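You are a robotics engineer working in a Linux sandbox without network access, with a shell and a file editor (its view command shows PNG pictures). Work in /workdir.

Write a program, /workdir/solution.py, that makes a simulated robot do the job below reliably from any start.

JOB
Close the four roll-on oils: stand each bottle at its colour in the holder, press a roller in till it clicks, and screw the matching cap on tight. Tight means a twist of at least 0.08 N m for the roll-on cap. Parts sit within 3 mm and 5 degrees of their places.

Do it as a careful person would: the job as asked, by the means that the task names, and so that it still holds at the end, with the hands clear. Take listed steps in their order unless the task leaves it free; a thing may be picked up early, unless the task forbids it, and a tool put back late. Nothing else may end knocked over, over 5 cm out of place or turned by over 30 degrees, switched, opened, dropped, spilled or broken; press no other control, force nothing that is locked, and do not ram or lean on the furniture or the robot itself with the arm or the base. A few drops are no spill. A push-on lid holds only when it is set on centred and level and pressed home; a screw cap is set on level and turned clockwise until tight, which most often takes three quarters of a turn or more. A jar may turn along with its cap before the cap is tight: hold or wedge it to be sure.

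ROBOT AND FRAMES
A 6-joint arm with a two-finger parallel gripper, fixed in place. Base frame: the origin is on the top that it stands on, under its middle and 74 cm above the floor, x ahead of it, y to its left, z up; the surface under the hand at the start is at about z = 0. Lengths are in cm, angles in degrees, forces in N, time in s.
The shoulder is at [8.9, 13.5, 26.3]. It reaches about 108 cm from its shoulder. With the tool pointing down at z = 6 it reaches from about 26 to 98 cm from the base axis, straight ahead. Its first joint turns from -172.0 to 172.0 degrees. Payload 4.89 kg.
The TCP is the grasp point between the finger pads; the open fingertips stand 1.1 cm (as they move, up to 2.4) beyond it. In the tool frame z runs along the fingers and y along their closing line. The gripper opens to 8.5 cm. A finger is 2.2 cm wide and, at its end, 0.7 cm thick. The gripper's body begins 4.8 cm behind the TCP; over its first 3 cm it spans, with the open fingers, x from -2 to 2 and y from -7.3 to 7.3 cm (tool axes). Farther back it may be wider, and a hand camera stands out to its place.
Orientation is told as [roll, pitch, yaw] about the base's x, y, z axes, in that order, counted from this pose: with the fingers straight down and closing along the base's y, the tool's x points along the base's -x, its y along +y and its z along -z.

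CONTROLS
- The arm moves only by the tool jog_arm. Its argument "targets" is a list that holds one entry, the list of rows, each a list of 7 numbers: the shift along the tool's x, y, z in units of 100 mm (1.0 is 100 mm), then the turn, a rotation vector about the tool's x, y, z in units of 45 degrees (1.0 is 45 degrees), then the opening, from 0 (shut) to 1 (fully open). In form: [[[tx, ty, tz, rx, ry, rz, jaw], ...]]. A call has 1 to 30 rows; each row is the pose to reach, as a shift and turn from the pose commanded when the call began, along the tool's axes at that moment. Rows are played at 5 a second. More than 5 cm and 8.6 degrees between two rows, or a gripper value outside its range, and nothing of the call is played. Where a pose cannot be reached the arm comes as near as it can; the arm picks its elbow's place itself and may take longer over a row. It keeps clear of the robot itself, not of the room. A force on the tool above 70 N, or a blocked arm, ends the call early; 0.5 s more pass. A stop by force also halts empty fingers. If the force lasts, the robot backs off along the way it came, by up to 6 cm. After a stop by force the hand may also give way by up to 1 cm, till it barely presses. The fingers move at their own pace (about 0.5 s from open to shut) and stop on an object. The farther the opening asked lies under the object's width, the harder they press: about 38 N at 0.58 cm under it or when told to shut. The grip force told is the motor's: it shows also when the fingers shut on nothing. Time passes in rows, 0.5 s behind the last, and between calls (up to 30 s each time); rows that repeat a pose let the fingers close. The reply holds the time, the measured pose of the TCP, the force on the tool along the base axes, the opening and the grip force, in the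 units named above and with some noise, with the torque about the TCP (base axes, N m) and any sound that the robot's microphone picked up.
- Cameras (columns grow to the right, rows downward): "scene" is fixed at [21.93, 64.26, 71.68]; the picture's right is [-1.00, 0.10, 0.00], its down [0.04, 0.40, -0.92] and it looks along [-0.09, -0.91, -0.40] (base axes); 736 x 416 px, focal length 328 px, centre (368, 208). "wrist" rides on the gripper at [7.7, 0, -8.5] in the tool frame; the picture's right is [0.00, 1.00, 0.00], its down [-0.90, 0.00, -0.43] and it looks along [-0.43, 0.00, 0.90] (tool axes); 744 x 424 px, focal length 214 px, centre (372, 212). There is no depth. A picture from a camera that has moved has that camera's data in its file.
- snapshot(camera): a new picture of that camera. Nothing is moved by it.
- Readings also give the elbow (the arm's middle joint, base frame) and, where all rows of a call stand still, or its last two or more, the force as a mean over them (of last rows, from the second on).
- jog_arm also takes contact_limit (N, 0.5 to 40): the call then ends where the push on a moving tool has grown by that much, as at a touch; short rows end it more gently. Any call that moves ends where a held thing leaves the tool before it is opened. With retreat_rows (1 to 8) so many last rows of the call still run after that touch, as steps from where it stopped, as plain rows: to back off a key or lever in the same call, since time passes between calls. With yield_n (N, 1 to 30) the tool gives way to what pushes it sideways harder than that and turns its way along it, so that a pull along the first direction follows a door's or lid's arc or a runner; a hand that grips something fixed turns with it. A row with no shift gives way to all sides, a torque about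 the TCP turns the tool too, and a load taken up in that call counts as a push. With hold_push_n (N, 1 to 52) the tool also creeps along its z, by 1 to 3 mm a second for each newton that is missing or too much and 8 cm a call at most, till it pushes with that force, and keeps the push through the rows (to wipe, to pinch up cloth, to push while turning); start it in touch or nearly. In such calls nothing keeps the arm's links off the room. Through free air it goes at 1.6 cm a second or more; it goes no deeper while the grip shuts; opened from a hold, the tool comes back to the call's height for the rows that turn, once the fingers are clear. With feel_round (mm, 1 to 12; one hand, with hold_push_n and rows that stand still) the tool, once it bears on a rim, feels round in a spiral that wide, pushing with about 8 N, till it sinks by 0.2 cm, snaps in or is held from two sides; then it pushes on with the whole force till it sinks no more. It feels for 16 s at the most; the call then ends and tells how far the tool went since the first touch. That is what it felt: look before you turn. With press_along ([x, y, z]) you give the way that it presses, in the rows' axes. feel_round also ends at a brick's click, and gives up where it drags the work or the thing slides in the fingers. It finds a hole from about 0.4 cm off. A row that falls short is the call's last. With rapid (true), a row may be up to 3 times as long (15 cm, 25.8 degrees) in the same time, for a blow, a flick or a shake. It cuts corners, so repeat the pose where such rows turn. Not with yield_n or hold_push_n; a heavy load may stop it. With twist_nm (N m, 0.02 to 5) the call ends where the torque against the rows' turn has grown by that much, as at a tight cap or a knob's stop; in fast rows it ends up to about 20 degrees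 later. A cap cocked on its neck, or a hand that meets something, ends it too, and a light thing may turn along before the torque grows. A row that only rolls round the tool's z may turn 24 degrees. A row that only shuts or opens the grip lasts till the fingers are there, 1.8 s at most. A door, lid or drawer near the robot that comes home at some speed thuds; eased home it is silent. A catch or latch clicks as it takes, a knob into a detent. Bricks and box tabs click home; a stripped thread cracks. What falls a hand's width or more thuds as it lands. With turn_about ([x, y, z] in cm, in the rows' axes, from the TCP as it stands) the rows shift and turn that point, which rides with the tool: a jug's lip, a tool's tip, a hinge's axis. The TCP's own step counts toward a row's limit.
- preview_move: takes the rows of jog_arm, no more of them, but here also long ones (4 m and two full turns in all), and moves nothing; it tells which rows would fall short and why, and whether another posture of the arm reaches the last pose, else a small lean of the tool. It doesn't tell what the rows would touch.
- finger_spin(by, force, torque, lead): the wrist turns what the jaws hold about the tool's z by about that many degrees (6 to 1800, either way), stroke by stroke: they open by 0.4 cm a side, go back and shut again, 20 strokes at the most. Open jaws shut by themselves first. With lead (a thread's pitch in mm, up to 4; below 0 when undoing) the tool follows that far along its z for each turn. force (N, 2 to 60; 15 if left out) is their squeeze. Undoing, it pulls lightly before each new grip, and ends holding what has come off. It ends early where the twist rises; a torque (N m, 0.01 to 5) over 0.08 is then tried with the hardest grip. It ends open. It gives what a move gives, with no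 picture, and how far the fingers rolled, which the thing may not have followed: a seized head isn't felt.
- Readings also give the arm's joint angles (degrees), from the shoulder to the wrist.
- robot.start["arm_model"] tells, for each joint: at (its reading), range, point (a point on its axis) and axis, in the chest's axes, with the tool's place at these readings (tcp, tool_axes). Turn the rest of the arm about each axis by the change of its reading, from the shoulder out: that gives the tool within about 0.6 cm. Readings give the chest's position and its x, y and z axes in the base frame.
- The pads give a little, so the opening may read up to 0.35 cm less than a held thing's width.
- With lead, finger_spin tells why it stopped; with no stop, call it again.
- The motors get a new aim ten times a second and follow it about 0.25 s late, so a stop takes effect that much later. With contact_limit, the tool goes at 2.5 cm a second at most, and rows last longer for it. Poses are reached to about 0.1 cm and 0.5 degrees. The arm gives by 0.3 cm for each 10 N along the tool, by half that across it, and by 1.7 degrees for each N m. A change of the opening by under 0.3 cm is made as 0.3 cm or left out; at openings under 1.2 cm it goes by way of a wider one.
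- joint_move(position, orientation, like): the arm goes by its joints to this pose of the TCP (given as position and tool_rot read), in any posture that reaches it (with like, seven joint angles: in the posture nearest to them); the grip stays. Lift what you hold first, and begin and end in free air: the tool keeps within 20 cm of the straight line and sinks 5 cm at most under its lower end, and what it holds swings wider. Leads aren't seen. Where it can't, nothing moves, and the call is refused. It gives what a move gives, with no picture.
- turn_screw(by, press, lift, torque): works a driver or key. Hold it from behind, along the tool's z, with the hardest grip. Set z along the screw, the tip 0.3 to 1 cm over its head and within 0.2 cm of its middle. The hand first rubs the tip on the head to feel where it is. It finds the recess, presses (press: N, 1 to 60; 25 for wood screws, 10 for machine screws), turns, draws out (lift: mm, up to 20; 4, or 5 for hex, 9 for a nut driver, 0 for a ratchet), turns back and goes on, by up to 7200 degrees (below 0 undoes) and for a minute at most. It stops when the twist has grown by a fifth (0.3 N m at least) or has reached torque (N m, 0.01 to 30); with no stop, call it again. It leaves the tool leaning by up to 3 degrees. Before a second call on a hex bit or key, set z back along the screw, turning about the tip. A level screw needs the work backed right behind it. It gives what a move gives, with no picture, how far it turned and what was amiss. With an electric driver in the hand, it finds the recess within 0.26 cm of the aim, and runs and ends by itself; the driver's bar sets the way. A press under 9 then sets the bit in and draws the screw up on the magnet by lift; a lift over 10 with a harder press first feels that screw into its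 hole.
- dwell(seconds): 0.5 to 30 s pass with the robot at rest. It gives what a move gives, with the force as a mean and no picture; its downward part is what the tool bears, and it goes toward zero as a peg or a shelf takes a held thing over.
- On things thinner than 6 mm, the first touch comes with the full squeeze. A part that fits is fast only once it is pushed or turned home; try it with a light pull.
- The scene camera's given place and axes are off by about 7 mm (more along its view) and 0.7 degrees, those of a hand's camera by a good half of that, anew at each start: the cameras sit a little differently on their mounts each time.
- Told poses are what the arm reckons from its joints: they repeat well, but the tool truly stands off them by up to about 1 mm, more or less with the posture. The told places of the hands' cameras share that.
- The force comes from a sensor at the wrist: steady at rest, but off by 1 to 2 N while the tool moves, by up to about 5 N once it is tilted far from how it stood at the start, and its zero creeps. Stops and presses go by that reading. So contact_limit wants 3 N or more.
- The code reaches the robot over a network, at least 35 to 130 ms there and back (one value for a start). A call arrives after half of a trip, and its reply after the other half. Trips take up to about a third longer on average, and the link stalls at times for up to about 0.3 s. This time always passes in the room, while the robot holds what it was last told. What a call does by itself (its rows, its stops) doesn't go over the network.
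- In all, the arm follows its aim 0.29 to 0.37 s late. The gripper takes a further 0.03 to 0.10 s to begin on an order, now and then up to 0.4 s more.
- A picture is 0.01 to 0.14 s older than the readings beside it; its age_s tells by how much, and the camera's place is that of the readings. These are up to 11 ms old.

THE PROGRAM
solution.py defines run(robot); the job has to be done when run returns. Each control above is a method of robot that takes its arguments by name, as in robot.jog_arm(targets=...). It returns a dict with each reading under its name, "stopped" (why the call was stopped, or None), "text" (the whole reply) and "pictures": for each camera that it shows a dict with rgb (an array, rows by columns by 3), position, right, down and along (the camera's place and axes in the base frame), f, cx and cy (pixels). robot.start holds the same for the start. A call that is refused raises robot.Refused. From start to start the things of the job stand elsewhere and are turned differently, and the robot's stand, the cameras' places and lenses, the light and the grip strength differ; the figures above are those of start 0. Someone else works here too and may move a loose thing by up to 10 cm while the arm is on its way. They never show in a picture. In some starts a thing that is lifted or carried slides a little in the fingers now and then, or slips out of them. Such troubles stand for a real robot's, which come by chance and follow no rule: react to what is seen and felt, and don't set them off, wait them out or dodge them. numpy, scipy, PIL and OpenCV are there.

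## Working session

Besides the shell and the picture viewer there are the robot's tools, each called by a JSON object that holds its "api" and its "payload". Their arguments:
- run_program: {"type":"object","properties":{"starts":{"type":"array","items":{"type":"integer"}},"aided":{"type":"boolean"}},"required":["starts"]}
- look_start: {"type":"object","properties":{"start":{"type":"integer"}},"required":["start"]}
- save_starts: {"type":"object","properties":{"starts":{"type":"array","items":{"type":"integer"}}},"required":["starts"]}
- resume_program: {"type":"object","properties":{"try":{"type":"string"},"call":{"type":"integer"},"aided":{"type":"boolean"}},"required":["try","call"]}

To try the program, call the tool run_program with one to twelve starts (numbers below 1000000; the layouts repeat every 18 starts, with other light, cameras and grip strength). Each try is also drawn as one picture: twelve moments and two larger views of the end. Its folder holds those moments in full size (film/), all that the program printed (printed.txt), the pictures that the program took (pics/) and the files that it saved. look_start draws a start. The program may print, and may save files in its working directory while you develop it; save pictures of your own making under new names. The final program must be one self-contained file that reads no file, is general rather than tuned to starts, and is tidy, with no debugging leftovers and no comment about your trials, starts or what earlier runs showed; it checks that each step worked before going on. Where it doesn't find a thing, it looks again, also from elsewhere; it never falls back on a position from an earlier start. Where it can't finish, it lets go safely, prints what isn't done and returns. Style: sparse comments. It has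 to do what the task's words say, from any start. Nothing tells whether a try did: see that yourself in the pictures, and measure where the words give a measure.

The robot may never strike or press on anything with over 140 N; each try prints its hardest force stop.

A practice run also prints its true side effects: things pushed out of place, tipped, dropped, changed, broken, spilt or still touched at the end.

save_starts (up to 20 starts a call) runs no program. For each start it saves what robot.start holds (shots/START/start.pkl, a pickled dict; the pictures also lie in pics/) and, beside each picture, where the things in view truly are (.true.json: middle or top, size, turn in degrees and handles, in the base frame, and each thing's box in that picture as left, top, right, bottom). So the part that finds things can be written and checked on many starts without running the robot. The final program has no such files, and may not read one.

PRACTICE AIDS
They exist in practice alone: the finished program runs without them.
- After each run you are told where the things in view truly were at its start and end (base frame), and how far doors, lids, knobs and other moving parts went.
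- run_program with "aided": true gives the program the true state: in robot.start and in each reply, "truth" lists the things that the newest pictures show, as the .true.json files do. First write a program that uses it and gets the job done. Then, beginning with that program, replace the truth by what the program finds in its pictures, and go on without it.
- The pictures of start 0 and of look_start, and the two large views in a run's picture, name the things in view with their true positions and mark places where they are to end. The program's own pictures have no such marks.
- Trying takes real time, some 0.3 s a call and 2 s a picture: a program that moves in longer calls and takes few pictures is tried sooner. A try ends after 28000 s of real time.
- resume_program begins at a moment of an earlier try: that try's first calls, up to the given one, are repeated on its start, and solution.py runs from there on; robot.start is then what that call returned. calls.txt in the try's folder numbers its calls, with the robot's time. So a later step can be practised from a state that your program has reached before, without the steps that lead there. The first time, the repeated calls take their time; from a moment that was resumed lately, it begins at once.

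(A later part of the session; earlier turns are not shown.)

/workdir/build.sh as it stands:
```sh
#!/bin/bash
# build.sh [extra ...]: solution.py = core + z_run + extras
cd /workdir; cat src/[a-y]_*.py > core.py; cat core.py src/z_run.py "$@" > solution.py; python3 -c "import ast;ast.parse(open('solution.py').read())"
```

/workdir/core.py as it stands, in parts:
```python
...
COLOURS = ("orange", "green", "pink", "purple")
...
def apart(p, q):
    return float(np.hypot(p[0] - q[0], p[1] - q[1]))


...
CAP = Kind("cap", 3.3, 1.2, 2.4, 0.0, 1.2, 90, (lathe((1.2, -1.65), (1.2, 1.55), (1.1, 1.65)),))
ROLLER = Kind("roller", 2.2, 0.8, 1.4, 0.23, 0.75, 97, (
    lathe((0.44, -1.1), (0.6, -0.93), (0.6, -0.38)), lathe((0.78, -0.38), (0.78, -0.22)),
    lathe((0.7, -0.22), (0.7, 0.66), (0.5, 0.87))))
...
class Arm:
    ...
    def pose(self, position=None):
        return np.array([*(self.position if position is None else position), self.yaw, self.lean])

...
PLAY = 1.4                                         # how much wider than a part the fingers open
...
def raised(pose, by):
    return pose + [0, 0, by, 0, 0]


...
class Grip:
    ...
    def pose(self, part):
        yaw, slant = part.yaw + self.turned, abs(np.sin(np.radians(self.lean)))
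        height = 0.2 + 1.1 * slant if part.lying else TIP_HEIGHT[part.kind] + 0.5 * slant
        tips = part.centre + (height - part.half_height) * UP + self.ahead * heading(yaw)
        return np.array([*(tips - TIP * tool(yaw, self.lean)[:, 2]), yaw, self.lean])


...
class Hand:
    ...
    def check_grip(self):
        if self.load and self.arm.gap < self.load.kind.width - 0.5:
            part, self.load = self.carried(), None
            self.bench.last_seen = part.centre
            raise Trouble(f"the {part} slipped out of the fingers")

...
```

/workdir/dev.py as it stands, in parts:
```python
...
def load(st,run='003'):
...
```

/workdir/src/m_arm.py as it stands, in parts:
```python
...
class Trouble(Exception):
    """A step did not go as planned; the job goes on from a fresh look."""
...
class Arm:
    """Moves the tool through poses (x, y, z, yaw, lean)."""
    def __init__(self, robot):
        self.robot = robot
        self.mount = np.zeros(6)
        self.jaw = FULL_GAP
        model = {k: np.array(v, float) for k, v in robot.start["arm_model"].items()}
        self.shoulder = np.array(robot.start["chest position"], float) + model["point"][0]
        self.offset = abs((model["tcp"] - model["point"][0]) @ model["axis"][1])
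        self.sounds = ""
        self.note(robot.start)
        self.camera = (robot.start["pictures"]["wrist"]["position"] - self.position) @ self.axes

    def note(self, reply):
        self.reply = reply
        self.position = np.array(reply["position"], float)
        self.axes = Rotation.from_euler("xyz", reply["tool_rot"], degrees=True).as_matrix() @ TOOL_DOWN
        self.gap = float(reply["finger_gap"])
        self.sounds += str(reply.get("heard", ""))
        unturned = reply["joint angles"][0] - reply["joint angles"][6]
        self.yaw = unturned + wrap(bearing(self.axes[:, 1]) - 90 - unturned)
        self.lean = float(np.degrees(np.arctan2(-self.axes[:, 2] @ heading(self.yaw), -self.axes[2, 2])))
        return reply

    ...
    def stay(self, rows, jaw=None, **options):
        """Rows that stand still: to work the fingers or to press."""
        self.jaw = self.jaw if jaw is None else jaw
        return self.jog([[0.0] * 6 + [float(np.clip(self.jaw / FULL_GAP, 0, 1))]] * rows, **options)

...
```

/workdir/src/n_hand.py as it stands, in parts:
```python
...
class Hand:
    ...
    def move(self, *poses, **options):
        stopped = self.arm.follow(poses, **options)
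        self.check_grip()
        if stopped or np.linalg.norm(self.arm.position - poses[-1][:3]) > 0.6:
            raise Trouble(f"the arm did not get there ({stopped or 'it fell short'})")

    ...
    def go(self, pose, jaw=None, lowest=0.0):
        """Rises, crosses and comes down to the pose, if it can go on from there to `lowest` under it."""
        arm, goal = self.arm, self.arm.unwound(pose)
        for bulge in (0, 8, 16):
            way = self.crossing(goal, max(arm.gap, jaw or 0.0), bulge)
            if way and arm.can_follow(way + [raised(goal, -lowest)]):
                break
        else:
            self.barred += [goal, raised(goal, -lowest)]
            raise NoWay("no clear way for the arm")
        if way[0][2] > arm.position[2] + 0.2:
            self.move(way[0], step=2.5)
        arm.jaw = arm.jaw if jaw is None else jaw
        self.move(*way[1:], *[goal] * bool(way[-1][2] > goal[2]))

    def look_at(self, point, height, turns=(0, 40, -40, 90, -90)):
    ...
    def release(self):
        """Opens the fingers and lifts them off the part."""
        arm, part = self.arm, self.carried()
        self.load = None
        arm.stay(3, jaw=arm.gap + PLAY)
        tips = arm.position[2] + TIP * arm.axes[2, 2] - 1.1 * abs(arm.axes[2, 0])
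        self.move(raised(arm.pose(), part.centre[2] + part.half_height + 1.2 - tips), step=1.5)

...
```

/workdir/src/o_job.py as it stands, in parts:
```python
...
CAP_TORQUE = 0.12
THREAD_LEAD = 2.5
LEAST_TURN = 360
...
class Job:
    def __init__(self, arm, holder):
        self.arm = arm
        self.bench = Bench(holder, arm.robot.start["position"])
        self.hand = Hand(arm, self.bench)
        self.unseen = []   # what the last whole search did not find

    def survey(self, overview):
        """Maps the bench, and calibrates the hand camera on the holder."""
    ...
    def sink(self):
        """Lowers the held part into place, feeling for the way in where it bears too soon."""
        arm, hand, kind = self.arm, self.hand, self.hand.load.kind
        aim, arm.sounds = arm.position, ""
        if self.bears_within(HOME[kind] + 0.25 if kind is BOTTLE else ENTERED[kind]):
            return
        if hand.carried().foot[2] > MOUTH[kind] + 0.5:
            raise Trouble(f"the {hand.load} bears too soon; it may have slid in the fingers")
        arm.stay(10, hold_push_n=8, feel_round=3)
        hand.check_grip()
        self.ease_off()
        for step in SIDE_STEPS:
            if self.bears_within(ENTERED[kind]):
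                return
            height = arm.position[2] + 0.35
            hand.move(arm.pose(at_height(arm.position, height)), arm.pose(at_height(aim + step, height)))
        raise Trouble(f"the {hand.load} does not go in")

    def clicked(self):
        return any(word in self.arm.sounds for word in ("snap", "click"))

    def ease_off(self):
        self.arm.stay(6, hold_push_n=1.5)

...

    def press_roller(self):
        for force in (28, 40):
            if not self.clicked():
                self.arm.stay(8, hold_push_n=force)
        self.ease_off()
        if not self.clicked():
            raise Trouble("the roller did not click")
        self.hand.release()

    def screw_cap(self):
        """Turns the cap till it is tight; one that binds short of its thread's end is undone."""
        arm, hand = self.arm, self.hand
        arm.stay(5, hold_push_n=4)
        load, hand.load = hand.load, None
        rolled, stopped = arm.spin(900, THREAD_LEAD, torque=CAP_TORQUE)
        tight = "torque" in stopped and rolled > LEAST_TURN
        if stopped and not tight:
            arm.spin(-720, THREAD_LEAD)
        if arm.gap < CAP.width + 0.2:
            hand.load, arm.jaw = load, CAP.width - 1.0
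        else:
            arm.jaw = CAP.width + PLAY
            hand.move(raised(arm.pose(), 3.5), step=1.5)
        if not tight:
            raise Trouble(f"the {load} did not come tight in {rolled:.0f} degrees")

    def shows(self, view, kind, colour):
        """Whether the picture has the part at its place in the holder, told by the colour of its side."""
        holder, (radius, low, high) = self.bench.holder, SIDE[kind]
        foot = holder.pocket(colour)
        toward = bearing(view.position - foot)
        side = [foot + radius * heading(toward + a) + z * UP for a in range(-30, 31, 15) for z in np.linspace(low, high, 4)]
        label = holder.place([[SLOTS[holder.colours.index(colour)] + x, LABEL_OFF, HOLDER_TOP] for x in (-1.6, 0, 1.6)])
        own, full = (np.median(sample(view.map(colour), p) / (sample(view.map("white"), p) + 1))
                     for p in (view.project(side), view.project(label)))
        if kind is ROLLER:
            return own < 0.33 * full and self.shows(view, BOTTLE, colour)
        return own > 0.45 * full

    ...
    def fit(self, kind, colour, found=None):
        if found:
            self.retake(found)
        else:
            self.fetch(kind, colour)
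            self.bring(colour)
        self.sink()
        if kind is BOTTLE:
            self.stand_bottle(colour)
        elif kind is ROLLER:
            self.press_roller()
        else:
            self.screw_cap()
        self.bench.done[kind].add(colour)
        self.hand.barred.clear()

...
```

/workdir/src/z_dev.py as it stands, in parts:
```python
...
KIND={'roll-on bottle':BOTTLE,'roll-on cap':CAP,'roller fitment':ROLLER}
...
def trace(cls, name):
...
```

```bash
cd /workdir && n=$(grep -n "DROPPED roller\[53" runs/016_start7/trace.txt | cut -d: -f1); sed -n "$((n-2)),$((n+72))p" runs/016_start7/trace.txt | cut -c1-210
```

```text
    > line_up [53.11 -29.01 0.00] 7.85 -90.02
      #237 jog_arm {} [53.1, -29.07, 11.5] [0.5, 0.1, 7.3] 0.0 None ['mean force: [0.07, 0.24, 4.92]', 'heard: snap']
      DROPPED roller[53.10 -29.07 9.22] y-90 t-0 r0.99
  !! 237 Trouble('the roller slipped out of the fingers')
> recover
> found_at_place roller pink
  > inspect roller pink
    #242 look 
    = True
  #244 jog_arm {'contact_limit': 3.0} [53.17, -29.03, 11.54] [0.3, -0.2, 1.6] 0.0 stopped in row 14: the force on the tool changed by as much as was ask []
  = roller[53.11 -29.01 8.04] y-0 t0 r0.00 TRUE-est [-0.01 0.01 -0.04] tilt 0
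> fit roller pink roller[53.11 -29.01 8.04] y-0 t0 r0.00
  > retake roller[53.11 -29.01 8.04] y-0 t0 r0.00
    > close_on roller[53.11 -29.01 8.04] y-0 t0 r0.00 Grip(-0,0,1.4)
      gap 1.32 force 27.8 load roller[-0.02 0.00 2.24] y0 t0 r0.00
    > close_on roller[53.11 -29.01 8.04] y-0 t0 r0.00 Grip(-90,0,1.4)
      gap 1.32 force 26.2 load roller[0.02 -0.00 2.37] y0 t-0 r0.00
  > sink
    > bears_within 7.30
      #256 jog_arm {'contact_limit': 4.0} [53.16, -29.04, 10.41] [-0.1, 0.3, 1.5] 1.32 stopped in row 2: the force on the tool changed by as much as was aske []
      = True
      foot [53.16 -29.01 6.94] lean 0.10
  > press_roller
    #257 jog_arm {'hold_push_n': 28} [53.2, -29.12, 10.11] [-3.4, 3.2, 27.6] 1.32 None ['mean force: [-2.98, 2.72, 22.32]']
    #258 jog_arm {'hold_push_n': 40} [53.21, -29.14, 10.08] [-5.7, 5.6, 39.7] 1.32 None ['mean force: [-5.57, 5.3, 38.31]']
    #259 jog_arm {'hold_push_n': 1.5} [53.14, -29.08, 10.1] [0.3, 0.5, 3.7] 1.32 None ['mean force: [-0.59, 0.89, 8.69]']
  !! 259 Trouble('the roller did not click')
> recover
  > set_aside
    > put roller[47.02 -16.50 1.10] y-40 t0 r0.00
      #263 jog_arm {'contact_limit': 3.0} [47.05, -16.48, 4.17] [-0.1, 1.1, 2.0] 1.12 stopped in row 8: the force on the tool changed by as much as was aske []
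> found_at_place roller pink
  > inspect roller pink
    #268 look 
    = False
> look_at [53.14 -29.08 16.10] 16 (0, 40, -40)
  #271 look 
> fit roller purple None
  > pick roller[47.02 -16.50 1.10] y-40 t0 r0.00 Grip(0,0,1.4)
    > hover roller[47.02 -16.50 1.10] y-40 t0 r0.00 Grip(0,0,1.4)
      #274 look 
      = roller[46.95 -16.31 1.10] y-40 t0 r0.62 TRUE-est [-0.05 0.01 0.10] tilt 90
    > close_on roller[46.95 -16.31 1.10] y-40 t0 r0.62 Grip(0,0,1.4)
      gap 1.55 force 33.5 load roller[-0.01 -0.00 2.36] y0 t0 r0.62
    = True
  > bring purple
    > line_up [59.31 -29.01 0.00] 7.85 -90.02
      foot [59.29 -28.98 7.86] lean -0.40
  > sink
    > bears_within 7.30
      #286 jog_arm {'contact_limit': 4.0} [59.31, -28.94, 10.66] [0.1, 0.1, 1.0] 1.55 stopped in row 4: the force on the tool changed by as much as was aske []
      = True
      foot [59.31 -28.98 7.20] lean -0.40
  > press_roller
    #287 jog_arm {'hold_push_n': 28} [59.36, -29.06, 10.61] [-2.9, 1.4, 28.2] 1.55 None ['mean force: [-2.75, 1.59, 23.25]']
    #288 jog_arm {'hold_push_n': 40} [59.43, -29.11, 10.59] [-5.2, 2.8, 38.7] 1.55 None ['mean force: [-4.85, 3.12, 37.54]']
    #289 jog_arm {'hold_push_n': 1.5} [59.32, -28.96, 10.67] [-0.1, -0.2, 1.0] 1.55 None ['mean force: [-1.06, 0.04, 8.46]']
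  !! 289 Trouble('the roller did not click')
> recover
  > set_aside
    > put roller[59.02 -19.51 1.10] y-34 t0 r0.62
      #293 jog_arm {'contact_limit': 3.0} [59.06, -19.55, 5.34] [0.5, -0.3, 0.6] 1.55 stopped in row 4: the force on the tool changed by as much as was aske []
> found_at_place roller purple
  > inspect roller purple
    #298 look 
    = False
> look_at [59.32 -28.96 16.67] 16 (0, 40, -40)
  #301 look 
> fit roller purple None
  > pick roller[59.02 -19.51 1.10] y-34 t0 r0.62 Grip(0,0,1.4)
    > hover roller[59.02 -19.51 1.10] y-34 t0 r0.62 Grip(0,0,1.4)
      #304 look 
    = False
  > pick roller[15.87 -28.10 0.75] y97 t97 r0.95 Grip(0,-15,1.4)
    > hover roller[15.87 -28.10 0.75] y97 t97 r0.95 Grip(0,-15,1.4)
```

```bash
cd /workdir && python3 - <<'EOF'
def sub(fn, a, b):
    s=open(fn).read(); assert s.count(a)==1, (fn,a,s.count(a)); open(fn,'w').write(s.replace(a,b))
f='src/m_arm.py'
sub(f,'''        self.sounds = ""
''','''        self.clicks = []   # where the tool was when something snapped home
''')
sub(f,'''        self.sounds += str(reply.get("heard", ""))
''','''        if any(word in str(reply.get("heard")) for word in ("snap", "click")):
            self.clicks.append(self.position)
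''')
f='src/n_hand.py'
sub(f,'''        self.move(*way[1:], *[goal] * bool(way[-1][2] > goal[2]))
''','''        self.move(*way[1:])
        if way[-1][2] > goal[2] + 0.1:
            self.move(goal, step=0.5 if self.load else 1.0, contact_limit=8.0)
''')
f='src/o_job.py'
sub(f,'''        aim, arm.sounds = arm.position, ""
''','''        aim = arm.position
''')
sub(f,'''        return any(word in self.arm.sounds for word in ("snap", "click"))
''','''        """Whether the held part is a roller that has been heard to click here."""
        return self.hand.load.kind is ROLLER and any(apart(p, self.arm.position) < 2 for p in self.arm.clicks)
''')
sub(f,'''    def press_roller(self):
        for force in (28, 40):
            if not self.clicked():
                self.arm.stay(8, hold_push_n=force)
        self.ease_off()
        if not self.clicked():
            raise Trouble("the roller did not click")
        self.hand.release()
''','''    def press_roller(self, retaken):
        """Presses till it clicks. One that doesn't is left to be squared, or taken away if it has been."""
        for force in (28, 40):
            self.arm.stay(8, hold_push_n=force)
            if clicked := self.clicked():
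                break
        self.ease_off()
        if clicked or not retaken:
            self.hand.release()
        if not clicked:
            raise Trouble("the roller did not click")
''')
sub(f,'self.press_roller()','self.press_roller(bool(found))')
EOF
cat > src/z_undo.py <<'EOF'
# practice only: treats the first cap as if it had bound early
_spin = Arm.spin; UNDO = dict(n=0)
def spin(self, by, lead, **o):
    UNDO['n'] += 1
    if UNDO['n'] == 1: return _spin(self, 200, lead, **o)[0], 'torque'
    if UNDO['n'] == 4: return _spin(self, by, lead, **o)[0] / 3, 'torque'
    return _spin(self, by, lead, **o)
Arm.spin = spin
EOF
./build.sh src/z_dev.py src/z_undo.py
```

```text
(no output)
```

{"api": "run_program", "payload": {"starts": [10,11,12,15], "aided": true}}

```text
start 10: the program ran to its end; ended at 1288 s after 600 calls; force stops 0; side effects: none; picture: runs/017_start10/film.png
truly, at the start (base frame, cm): roll-on bottle middle [79.8, -22.0, 3.5], turned 129.0 degrees; roll-on bottle middle [63.8, -37.7, 3.5], turned 0.0 degrees; roll-on bottle middle [73.0, -30.3, 3.5], turned 5.0 degrees; roll-on bottle middle [84.8, -26.0, 3.5], turned 146.0 degrees; roller fitment middle [41.2, -18.1, 0.7], turned -165.0 degrees; roll-on cap middle [52.0, -18.5, 1.2], turned 81.0 degrees; roller fitment middle [46.9, -11.4, 0.7], turned -168.0 degrees; roll-on cap middle [68.8, -16.5, 1.2], turned -65.0 degrees; roller fitment middle [40.2, -35.4, 0.7], turned -108.0 degrees; roll-on cap middle [35.3, -19.7, 1.2], turned 103.0 degrees; roller fitment middle [45.2, -21.4, 0.7], turned 17.0 degrees; roll-on cap middle [48.5, -4.3, 1.2], turned -98.0 degrees; roll-on leaflet middle [43.1, -52.5, 13.3], turned 174.0 degrees; roller block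 middle [25.5, -32.0, 0.9], turned 180.0 degrees
truly, at the end (base frame, cm): roll-on bottle middle [59.3, -29.0, 4.1], turned 91.0 degrees; roll-on bottle middle [53.1, -29.0, 4.1], turned -89.0 degrees; roll-on bottle middle [46.9, -29.0, 4.1], turned -88.0 degrees; roll-on bottle middle [40.7, -29.0, 4.1], turned 92.0 degrees; roll-on cap middle [59.3, -29.0, 7.9], turned -100.0 degrees; roll-on cap middle [53.1, -29.0, 7.9], turned -126.0 degrees; roll-on cap middle [46.9, -29.0, 7.9], turned -68.0 degrees; roll-on cap middle [40.7, -29.0, 7.9], turned -72.0 degrees; roll-on leaflet middle [43.1, -52.5, 13.3], turned 174.0 degrees; roller block middle [25.5, -32.0, 0.9], turned 180.0 degrees
Trying again: the orange cap did not come tight in 200 degrees.
Trying again: the pink cap did not come tight in 175 degrees.
All four oils are closed.
END time 1288.2 cpu 10 calls 600 pics 46

start 11: the program ran to its end; ended at 1302 s after 608 calls; force stops 0; side effects: none; picture: runs/017_start11/film.png
truly, at the start (base frame, cm): roll-on bottle middle [70.4, -16.5, 3.5], turned 154.0 degrees; roll-on bottle middle [76.8, -31.6, 3.5], turned -39.0 degrees; roll-on bottle middle [66.0, -21.3, 3.5], turned 24.0 degrees; roll-on bottle middle [79.0, -24.1, 3.5], turned 80.0 degrees; roller fitment middle [57.6, -13.2, 0.7], turned -20.0 degrees; roll-on cap middle [32.3, -12.8, 1.2], turned -137.0 degrees; roller fitment middle [40.4, -32.9, 0.7], turned 176.0 degrees; roll-on cap middle [68.0, -10.2, 1.2], turned 5.0 degrees; roller fitment middle [51.2, -13.1, 0.7], turned -13.0 degrees; roll-on cap middle [40.5, -13.6, 1.2], turned -156.0 degrees; roller fitment middle [42.7, -23.0, 0.7], turned -77.0 degrees; roll-on cap middle [53.9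, -6.9, 1.2], turned -76.0 degrees
truly, at the end (base frame, cm): roll-on bottle middle [64.3, -29.0, 4.1], turned 91.0 degrees; roll-on bottle middle [58.1, -29.0, 4.1], turned -88.0 degrees; roll-on bottle middle [51.9, -29.0, 4.1], turned 2.0 degrees; roll-on bottle middle [45.7, -29.0, 4.1], turned 1.0 degrees; roll-on cap middle [64.3, -29.0, 7.9], turned -154.0 degrees; roll-on cap middle [58.1, -29.0, 7.9], turned -71.0 degrees; roll-on cap middle [51.9, -29.0, 7.9], turned 77.0 degrees; roll-on cap middle [45.7, -29.0, 7.9], turned -70.0 degrees; roll-on leaflet middle [54.1, -50.6, 13.3], turned -179.0 degrees; roller block middle [30.5, -32.0, 0.9], turned 180.0 degrees
Trying again: the green cap did not come tight in 200 degrees.
Trying again: the purple cap did not come tight in 177 degrees.
All four oils are closed.
END time 1302.1 cpu 13 calls 608 pics 47

start 12: the program ran to its end; ended at 1297 s after 628 calls; force stops 0; side effects: none; picture: runs/017_start12/film.png
truly, at the start (base frame, cm): roll-on bottle middle [69.1, -9.5, 3.5], turned -29.0 degrees; roll-on bottle middle [77.6, -33.7, 3.5], turned 19.0 degrees; roll-on bottle middle [77.4, -19.5, 3.5], turned -173.0 degrees; roll-on bottle middle [78.0, -42.4, 3.5], turned -22.0 degrees; roller fitment middle [40.2, -12.0, 0.7], turned 95.0 degrees; roll-on cap middle [48.7, -18.6, 1.2], turned -32.0 degrees; roller fitment middle [35.3, -23.2, 0.7], turned -9.0 degrees; roll-on cap middle [71.7, -21.9, 1.2], turned -124.0 degrees; roller fitment middle [39.1, -23.1, 0.7], turned 15.0 degrees; roll-on cap middle [57.6, -20.7, 1.2], turned -114.0 degrees; roller fitment middle [56.2, -36.4, 0.7], turned 80.0 degrees; roll-on cap middle [62.1, -12.7, 1.2], turned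 51.0 degrees; roller block middle [30.5, -32.0, 0.9], turned 180.0 degrees; roll-on leaflet middle [51.2, -52.0, 13.3], turned -178.0 degrees
truly, at the end (base frame, cm): roll-on bottle middle [64.3, -29.0, 4.1], turned -89.0 degrees; roll-on bottle middle [58.1, -29.0, 4.1], turned 1.0 degrees; roll-on bottle middle [51.9, -29.0, 4.1], turned 91.0 degrees; roll-on bottle middle [45.7, -29.0, 4.1], turned -89.0 degrees; roll-on cap middle [64.3, -29.0, 7.9], turned -101.0 degrees; roll-on cap middle [58.1, -29.0, 7.9], turned 1.0 degrees; roll-on cap middle [51.9, -29.0, 7.9], turned -51.0 degrees; roll-on cap middle [45.7, -29.0, 7.9], turned 168.0 degrees; roll-on leaflet middle [51.2, -52.0, 13.3], turned -178.0 degrees; roller block middle [30.5, -32.0, 0.9], turned 180.0 degrees
Trying again: no clear way for the arm.
Trying again: the orange cap did not come tight in 200 degrees.
Trying again: the purple cap did not come tight in 180 degrees.
All four oils are closed.
END time 1297.1 cpu 13 calls 628 pics 52

start 15: the program ran to its end; ended at 2013 s after 1247 calls; force stops 0; side effects: rollon cap orange on the floor; picture: runs/017_start15/film.png
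truly, at the start (base frame, cm): roll-on bottle middle [83.1, -28.1, 3.5], turned 146.0 degrees; roll-on bottle middle [67.2, -38.3, 3.5], turned 123.0 degrees; roll-on bottle middle [76.6, -19.3, 3.5], turned 85.0 degrees; roll-on bottle middle [74.5, -27.6, 3.5], turned -24.0 degrees; roll-on cap middle [52.6, -3.9, 1.2], turned 127.0 degrees; roll-on cap middle [61.0, -7.5, 1.2], turned -145.0 degrees; roller fitment middle [35.0, -25.9, 0.7], turned 1.0 degrees; roll-on cap middle [55.9, -16.2, 1.2], turned -129.0 degrees; roller fitment middle [39.4, -20.9, 0.7], turned -173.0 degrees; roll-on cap middle [50.0, -20.4, 1.2], turned -166.0 degrees; roller block middle [30.5, -34.1, 0.9], turned -147.0 degrees; roll-on leaflet middle [62.5, -54.8, 13.3], turned 177.0 degrees
truly, at the end (base frame, cm): roll-on bottle middle [64.3, -29.0, 4.1], turned 92.0 degrees; roll-on bottle middle [58.1, -29.0, 4.1], turned 92.0 degrees; roll-on bottle middle [59.4, -14.4, 5.7], turned -120.0 degrees; roll-on bottle middle [45.7, -29.0, 4.1], turned -90.0 degrees; roll-on cap middle [64.3, -29.0, 7.9], turned -76.0 degrees; roller fitment middle [45.7, -29.0, 8.0], turned 105.0 degrees; roll-on cap middle [58.1, -29.0, 7.9], turned 108.0 degrees; roll-on cap middle [59.4, -14.4, 1.7], turned 4.0 degrees; roll-on cap middle [121.8, 22.3, -72.3], turned 25.0 degrees; roll-on leaflet middle [62.5, -54.8, 13.3], turned 177.0 degrees; roller block middle [30.5, -34.1, 0.9], turned -147.0 degrees
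Trying again: the pink cap did not come tight in 200 degrees.
Trying again: the green cap did not come tight in 174 degrees.
Trying again: the hand met something on its way down to the orange cap.
Trying again: no cap for the orange oil is to be seen.
Trying again: no cap for the green oil is to be seen.
Trying again: no cap for the orange oil is to be seen.
Trying again: no cap for the green oil is to be seen.
Trying again: the green bottle slipped out of the fingers.
Trying again: no bottle for the green oil is to be seen.
Trying again: no bottle for the green oil is to be seen.
Trying again: no cap for the orange oil is to be seen.
Trying again: no cap for the orange oil is to be seen.
Not done: stand the green bottle in the holder.
Not done: screw the orange cap on.
Not done: screw the green cap on.
END time 2013.2 cpu 31 calls 1247 pics 255
```

```bash
cd /workdir; grep -h -A1 "finger_spin {'by': -720" runs/017_start*/trace.txt | grep finger_spin | cut -c1-330; n=$(grep -n "in 174 degrees" runs/017_start15/trace.txt | cut -d: -f1); sed -n "$((n-6)),$((n+60))p" runs/017_start15/trace.txt | cut -c1-230; grep -B8 "no clear way" runs/017_start12/trace.txt | cut -c1-200
```

```text
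    #361 finger_spin {'by': -720, 'force': 15, 'lead': -2.5} [40.65, -28.92, 11.06] [-1.5, 0.2, -0.5] 2.27 it has come off its thread and is still held ['fingers rolled: -380.0', 'strokes: 3']
    #454 finger_spin {'by': -720, 'force': 15, 'lead': -2.5} [53.07, -29.01, 11.03] [-1.6, 0.1, 0.1] 2.35 it has come off its thread and is still held ['fingers rolled: -681.0', 'strokes: 6']
    #364 finger_spin {'by': -720, 'force': 15, 'lead': -2.5} [51.92, -28.96, 10.89] [-0.8, -0.1, 0.3] 2.28 it has come off its thread and is still held ['fingers rolled: -210.0', 'strokes: 2']
    #456 finger_spin {'by': -720, 'force': 15, 'lead': -2.5} [64.39, -28.76, 11.01] [-0.1, -0.6, -0.4] 2.32 it has come off its thread and is still held ['fingers rolled: -691.0', 'strokes: 6']
    #390 finger_spin {'by': -720, 'force': 15, 'lead': -2.5} [45.67, -29.04, 10.9] [-0.4, 0.0, 0.4] 2.27 it has come off its thread and is still held ['fingers rolled: -210.0', 'strokes: 2']
    #481 finger_spin {'by': -720, 'force': 15, 'lead': -2.5} [64.27, -28.99, 11.3] [-0.4, 0.3, 0.2] 2.27 it has come off its thread and is still held ['fingers rolled: -691.0', 'strokes: 6']
    #367 finger_spin {'by': -720, 'force': 15, 'lead': -2.5} [58.09, -29.08, 10.7] [0.1, 0.2, -0.1] 2.28 it has come off its thread and is still held ['fingers rolled: -220.0', 'strokes: 2']
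    #455 finger_spin {'by': -720, 'force': 15, 'lead': -2.5} [51.81, -28.97, 11.03] [0.5, 0.6, -0.6] 2.36 it has come off its thread and is still held ['fingers rolled: -321.0', 'strokes: 4']
      = True
      foot [51.96 -29.09 6.69] lean 0.10
  > screw_cap
    #453 jog_arm {'hold_push_n': 4} [51.98, -29.11, 10.39] [-1.1, 0.5, 5.9] 2.28 None ['mean force: [-0.54, 0.46, 4.0]']
    #454 finger_spin {'by': 900, 'force': 15, 'lead': 2.5, 'torque': 0.12} [51.93, -28.98, 10.2] [0.1, 0.1, 0.3] 3.56 the twist at the wrist rose to the torque asked for ['mean force: [0.14, 0.08, 0.32]', 'fingers rolled: 523.0', 
    #455 finger_spin {'by': -720, 'force': 15, 'lead': -2.5} [51.81, -28.97, 11.03] [0.5, 0.6, -0.6] 2.36 it has come off its thread and is still held ['fingers rolled: -321.0', 'strokes: 4']
  !! 455 Trouble('the green cap did not come tight in 174 degrees')
> recover
  > set_aside
    > put green cap[58.03 -19.53 1.65] y-35 t0 r0.97
      #460 jog_arm {'contact_limit': 8.0} [58.07, -19.56, 9.9] [0.5, -0.1, 1.2] 2.36 stopped in row 15: the force on the tool changed by as much as was ask []
  #461 jog_arm {'contact_limit': 3.0} [58.08, -19.56, 9.9] [0.5, 0.5, 1.1] 2.36 stopped in row 2: the force on the tool changed by as much as was aske []
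> found_at_place cap green
  > inspect cap green
    #466 look 
    = False
> look_at [51.76 -28.94 17.03] 16 (0, 40, -40)
  #469 look 
> look_at [58.06 -19.56 7.85] 14 (0, 40, -40)
  #472 look 
> look_at [58.06 -19.56 7.85] 20 (100, 140, 60)
  #475 look 
> look_at [58.06 -19.56 7.85] 14 (-100, -60, -140)
  #478 look 
> look_at [55.03 -22.53 0.00] 16 (120, 160, 80)
  #482 look 
> look_at [70.02 -13.52 0.00] 16 (0, 40, -40)
  #485 look 
> look_at [45.02 -13.54 0.00] 16 (0, 40, -40)
  #488 look 
> look_at [55.04 -35.53 0.00] 16 (-90, -50, -130)
  #491 look 
> look_at [65.04 -35.53 0.00] 16 (60, 100, 20)
  #494 look 
> look_at [45.04 -35.54 0.00] 16 (60, 100, 20)
  #497 look 
> look_at [55.01 1.47 0.00] 16 (0, 40, -40)
  #500 look 
> look_at [85.03 -28.51 0.00] 16 (0, 40, -40)
  #503 look 
> look_at [80.01 -0.51 0.00] 16 (0, 40, -40)
  #506 look 
> look_at [30.02 -6.55 0.00] 16 (0, 40, -40)
  #509 look 
> look_at [28.03 -28.55 0.00] 16 (0, 40, -40)
  #512 look 
> look_at [81.04 -42.51 0.00] 16 (-60, -20, -100)
  #515 look 
> look_at [97.03 -16.50 0.00] 16 (0, 40, -40)
  #518 look 
> look_at [25.04 -40.55 0.00] 16 (-60, -20, -100)
  #521 look 
> look_at [97.04 -38.50 0.00] 16 (0, 40, -40)
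> fit cap purple None
  > pick purple cap[52.62 -3.92 1.20] y128 t90 r0.95 Grip(0,0,1.4)
    > hover purple cap[52.62 -3.92 1.20] y128 t90 r0.95 Grip(0,0,1.4)
      #525 look 
      = purple cap[52.61 -3.87 1.20] y307 t90 r0.97 TRUE-est [-0.01 -0.03 -0.00] tilt 90
    > close_on purple cap[52.61 -3.87 1.20] y307 t90 r0.97 Grip(180,0,1.4)
      gap 2.32 force 24.6 load purple cap[-0.05 -0.00 1.33] y180 t90 r0.97
    = True
  > set_aside
    > put purple cap[52.02 -7.53 1.20] y-1 t90 r0.97
  > pick purple cap[52.02 -7.53 1.20] y-1 t90 r0.97 Grip(0,55,1.4)
    > hover purple cap[52.02 -7.53 1.20] y-1 t90 r0.97 Grip(0,55,1.4)
      #542 look 
      = purple cap[52.06 -7.39 1.20] y-1 t90 r0.75 TRUE-est [-0.06 -0.01 0.00] tilt 90
      = roller[45.99 -10.54 0.75] y16 t97 r0.91 TRUE-est [0.01 0.04 -0.05] tilt 97
    > close_on roller[45.99 -10.54 0.75] y16 t97 r0.91 Grip(0,60,1.4)
      gap 1.31 force 24.9 load roller[-0.40 0.00 2.52] y0 t37 r0.91
    = True
  > put roller[45.89 -10.58 1.10] y16 t0 r0.91
    #180 preview would fall short: row 5 (row 5: the arm would meet the robot's body; short by 5.9 cm and 0.0 degrees; another posture of the arm reaches the last pose
    #181 preview would fall short: row 6 (row 6: the arm would meet the robot's body; short by 5.9 cm and 0.0 degrees; another posture of the arm reaches the last pose
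    #182 preview would fall short: row 6 (row 6: the arm would meet the robot's body; short by 5.9 cm and 0.0 degrees; another posture of the arm reaches the last pose
  !! 182 NoWay('no clear way for the arm')
```

View /workdir/runs/017_start15/film.png

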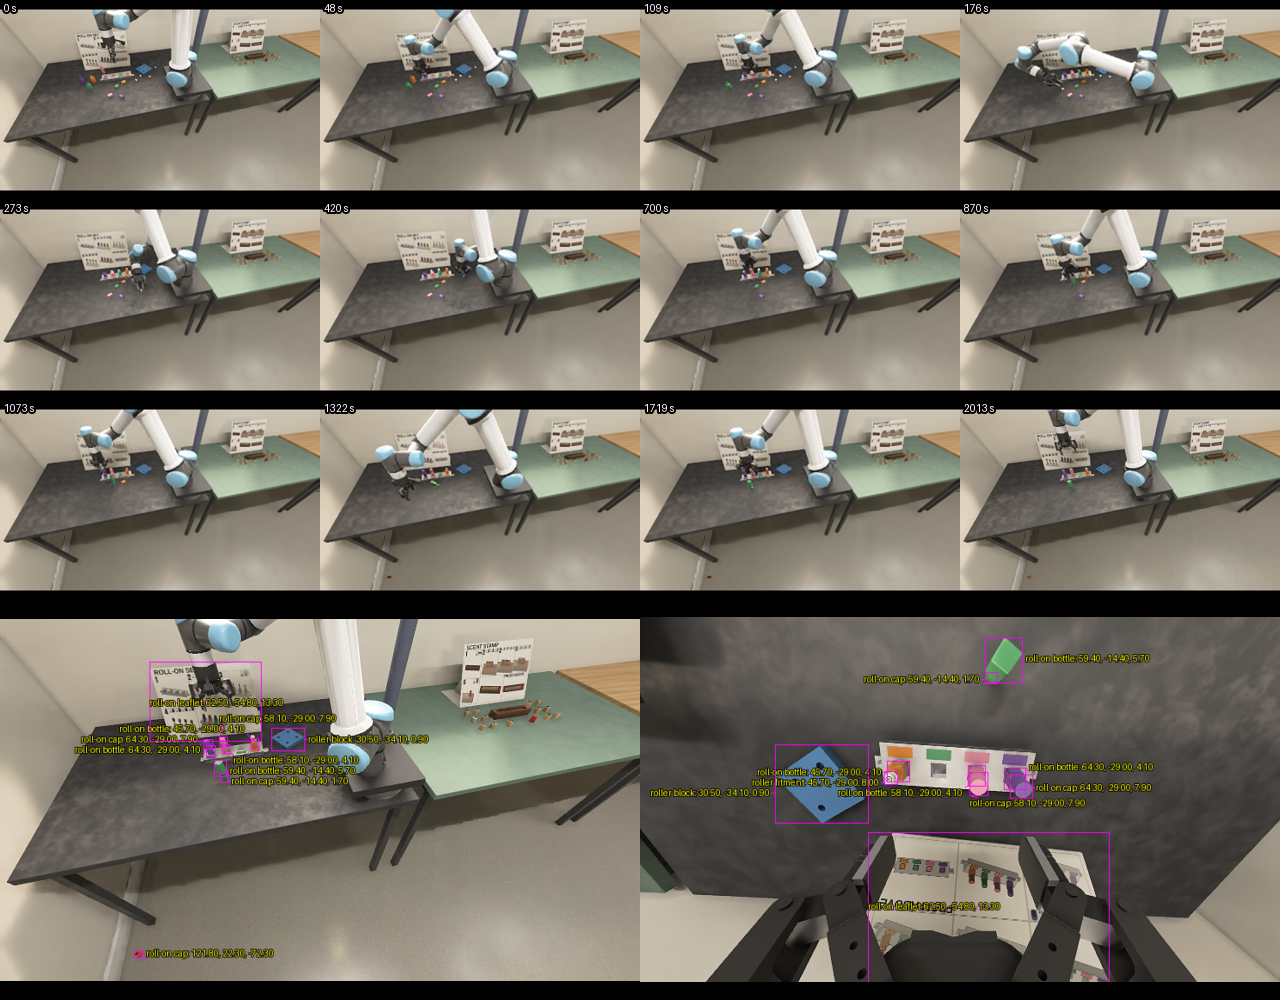

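```bash
cd /workdir && python3 - <<'EOF'
def sub(fn, a, b):
    s=open(fn).read(); assert s.count(a)==1, (fn,a,s.count(a)); open(fn,'w').write(s.replace(a,b))
f='src/o_job.py'
s=open(f).read()
a=s.index('    def screw_cap'); b=s.index('    def shows')
s=s[:a]+'''    def screw_cap(self, colour):
        """Turns the cap till it is tight. One that binds short of its thread's end is turned back and left on."""
        arm, hand = self.arm, self.hand
        arm.stay(5, hold_push_n=4)
        hand.check_grip()
        hand.load = None
        rolled, stopped = arm.spin(900, THREAD_LEAD, torque=CAP_TORQUE)
        turned = self.turned[colour] + rolled
        tight = "torque" in stopped and turned > LEAST_TURN
        if stopped and not tight:
            turned -= arm.spin(-turned - 90, THREAD_LEAD)[0]
            if arm.gap < CAP.width + 0.2:
                self.ease_off()
        self.turned[colour] = max(turned, 0.0) if stopped else 0.0
        arm.stay(2, jaw=CAP.width + PLAY)
        hand.move(raised(arm.pose(), 3.5), step=1.5)
        if not tight:
            raise Trouble(f"the {colour} cap did not come tight")

'''+s[b:]
open(f,'w').write(s)
sub(f,'self.screw_cap()','self.screw_cap(colour)')
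sub(f,'''        self.unseen = []   # what the last whole search did not find
''','''        self.unseen = []                            # what the last whole search did not find
        self.turned = dict.fromkeys(COLOURS, 0.0)   # how far each cap is on its thread
''')
EOF
./build.sh src/z_dev.py; cat > moved.py <<'EOF'
from dev import *
import sys
for d in sorted(sum([glob.glob('runs/'+a+'*') for a in sys.argv[1:]],[])):
    if not os.path.exists(d+'/shots.pkl'): continue
    D=pickle.load(open(d+'/shots.pkl','rb')); seen={}
    for s in D['shots']:
        for t in s['truth'] or []:
            if t['name'] not in KIND:
                k=t['name']
                if k in seen and apart(seen[k],t['centre'])>.3: print(d,s['call'],'MOVED',k,seen[k],t['centre'])
                seen[k]=t['centre']
    T=open(d+'/trace.txt').read().split('\n') if os.path.exists(d+'/trace.txt') else []
    for i,l in enumerate(T):
        if '> hover' in l and not any(x.strip().startswith('= ') and 'TRUE' in x or x.strip().startswith('= ') and '[' in x for x in T[i+1:i+5]): print(d,'gone:',l.strip()[:70],T[i+1].strip()[:20])
        if 'left the tool' in l or 'feel_round' in l or '!!' in l: print(d,l.strip()[:130])
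EOF
python3 moved.py 012 017_start1[012] | cut -c1-170 | head -40
```

```text
runs/012_start1 #395 jog_arm {'hold_push_n': 8, 'feel_round': 3} [30.6, -29.11, 10.38] [0.9, 0.1, 0.6] 2.31 stopped in row 10: it sank and bears a
runs/012_start1 #452 jog_arm {'hold_push_n': 8, 'feel_round': 3} [36.91, -29.18, 10.38] [0.4, 0.5, 0.5] 2.31 stopped in row 10: it sank and bears 
runs/012_start1 #507 jog_arm {'hold_push_n': 8, 'feel_round': 3} [42.97, -29.1, 10.31] [4.9, 1.7, 5.0] 2.29 None ['mean force: [-0.4, -0.12, 7.05]
runs/012_start5 #29 jog_arm {} [70.2, -31.23, 10.38] [0.7, -0.6, -0.1] 1.4 stopped in row 4: the held thing left the tool; the commanded pose is  
runs/012_start5 !! 29 Trouble('the green bottle slipped out of the fingers')
runs/012_start5 #132 jog_arm {'hold_push_n': 8, 'feel_round': 3} [51.97, -24.44, 7.62] [0.2, -0.4, 0.7] 2.42 stopped in row 10: it sank and bears 
runs/012_start5 #235 jog_arm {'hold_push_n': 8, 'feel_round': 3} [51.86, -24.31, 10.93] [0.7, 1.2, 7.2] 1.33 None ['mean force: [-0.37, -0.13, 7.5
runs/012_start5 !! 268 Trouble('the roller does not go in')
runs/012_start5 #391 jog_arm {'hold_push_n': 8, 'feel_round': 3} [52.2, -24.17, 10.91] [-0.9, 0.6, 7.2] 1.33 None ['mean force: [-0.22, -0.04, 7.3
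runs/012_start5 !! 424 Trouble('the roller does not go in')
runs/012_start5 #444 jog_arm {'hold_push_n': 8, 'feel_round': 3} [52.1, -24.34, 10.92] [-0.6, 2.1, 6.8] 1.33 None ['mean force: [-0.35, 0.01, 7.17
runs/012_start5 !! 477 Trouble('the roller does not go in')
runs/012_start5 #497 jog_arm {'hold_push_n': 8, 'feel_round': 3} [52.2, -24.13, 10.9] [-2.4, 0.5, 7.3] 1.33 None ['mean force: [-0.39, -0.12, 7.36
runs/012_start5 !! 530 Trouble('the roller does not go in')
runs/012_start5 #553 jog_arm {'hold_push_n': 8, 'feel_round': 3} [52.13, -24.01, 11.0] [-1.5, -0.2, 6.9] 1.33 None ['mean force: [-0.36, -0.08, 7.
runs/012_start5 !! 586 Trouble('the roller does not go in')
runs/012_start5 #783 jog_arm {'hold_push_n': 8, 'feel_round': 3} [51.88, -24.18, 11.06] [0.4, 0.7, 7.4] 1.33 None ['mean force: [-0.62, 0.12, 7.84
runs/012_start5 !! 816 Trouble('the roller does not go in')
runs/012_start5 #839 jog_arm {'hold_push_n': 8, 'feel_round': 3} [51.81, -24.07, 10.92] [1.6, -0.3, 7.1] 1.33 None ['mean force: [-0.63, 0.24, 7.6
runs/012_start5 !! 872 Trouble('the roller does not go in')
runs/012_start5 #893 jog_arm {'hold_push_n': 8, 'feel_round': 3} [52.16, -24.0, 10.94] [-2.3, 0.7, 6.8] 1.33 None ['mean force: [-0.73, 0.37, 7.7]
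runs/012_start5 !! 926 Trouble('the roller does not go in')
runs/012_start5 #949 jog_arm {'hold_push_n': 8, 'feel_round': 3} [52.15, -24.25, 10.93] [-1.3, 1.7, 7.7] 1.33 None ['mean force: [-0.85, 0.63, 7.9
runs/012_start5 !! 982 Trouble('the roller does not go in')
runs/012_start5 #1002 jog_arm {'hold_push_n': 8, 'feel_round': 3} [51.88, -24.31, 10.92] [0.8, 1.5, 7.2] 1.33 None ['mean force: [-0.93, 0.72, 7.9
runs/012_start5 !! 1035 Trouble('the roller does not go in')
runs/017_start10 !! 361 Trouble('the orange cap did not come tight in 200 degrees')
runs/017_start10 #395 jog_arm {'hold_push_n': 8, 'feel_round': 3} [40.66, -28.99, 10.42] [-1.0, 0.0, 1.5] 2.27 stopped in row 10: it sank and bears
runs/017_start10 !! 454 Trouble('the pink cap did not come tight in 175 degrees')
runs/017_start11 gone: > hover roller[57.53 -13.25 0.75] y406 t97 r0.75 Grip(0,0,1.4) #159 look
runs/017_start11 !! 364 Trouble('the green cap did not come tight in 200 degrees')
runs/017_start11 !! 456 Trouble('the purple cap did not come tight in 177 degrees')
runs/017_start11 #542 jog_arm {'hold_push_n': 8, 'feel_round': 3} [45.64, -29.01, 10.46] [0.4, -0.8, 1.5] 2.28 stopped in row 10: it sank and bears
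runs/017_start11 #599 jog_arm {'hold_push_n': 8, 'feel_round': 3} [58.15, -28.98, 10.42] [0.6, -0.9, 2.0] 2.28 stopped in row 10: it sank and bears
runs/017_start12 gone: > hover roller[40.04 -12.10 1.10] y0 t0 r0.87 Grip(-41,0,1.4) #106 look
runs/017_start12 !! 182 NoWay('no clear way for the arm')
runs/017_start12 gone: > hover orange cap[62.18 -12.60 1.20] y51 t90 r0.97 Grip(0,0,1.4) #337 look
runs/017_start12 !! 390 Trouble('the orange cap did not come tight in 200 degrees')
runs/017_start12 !! 481 Trouble('the purple cap did not come tight in 180 degrees')
runs/017_start12 #619 jog_arm {'hold_push_n': 8, 'feel_round': 3} [58.17, -29.22, 10.4] [-0.5, 0.8, 2.3] 2.37 stopped in row 10: it sank and bears 
```

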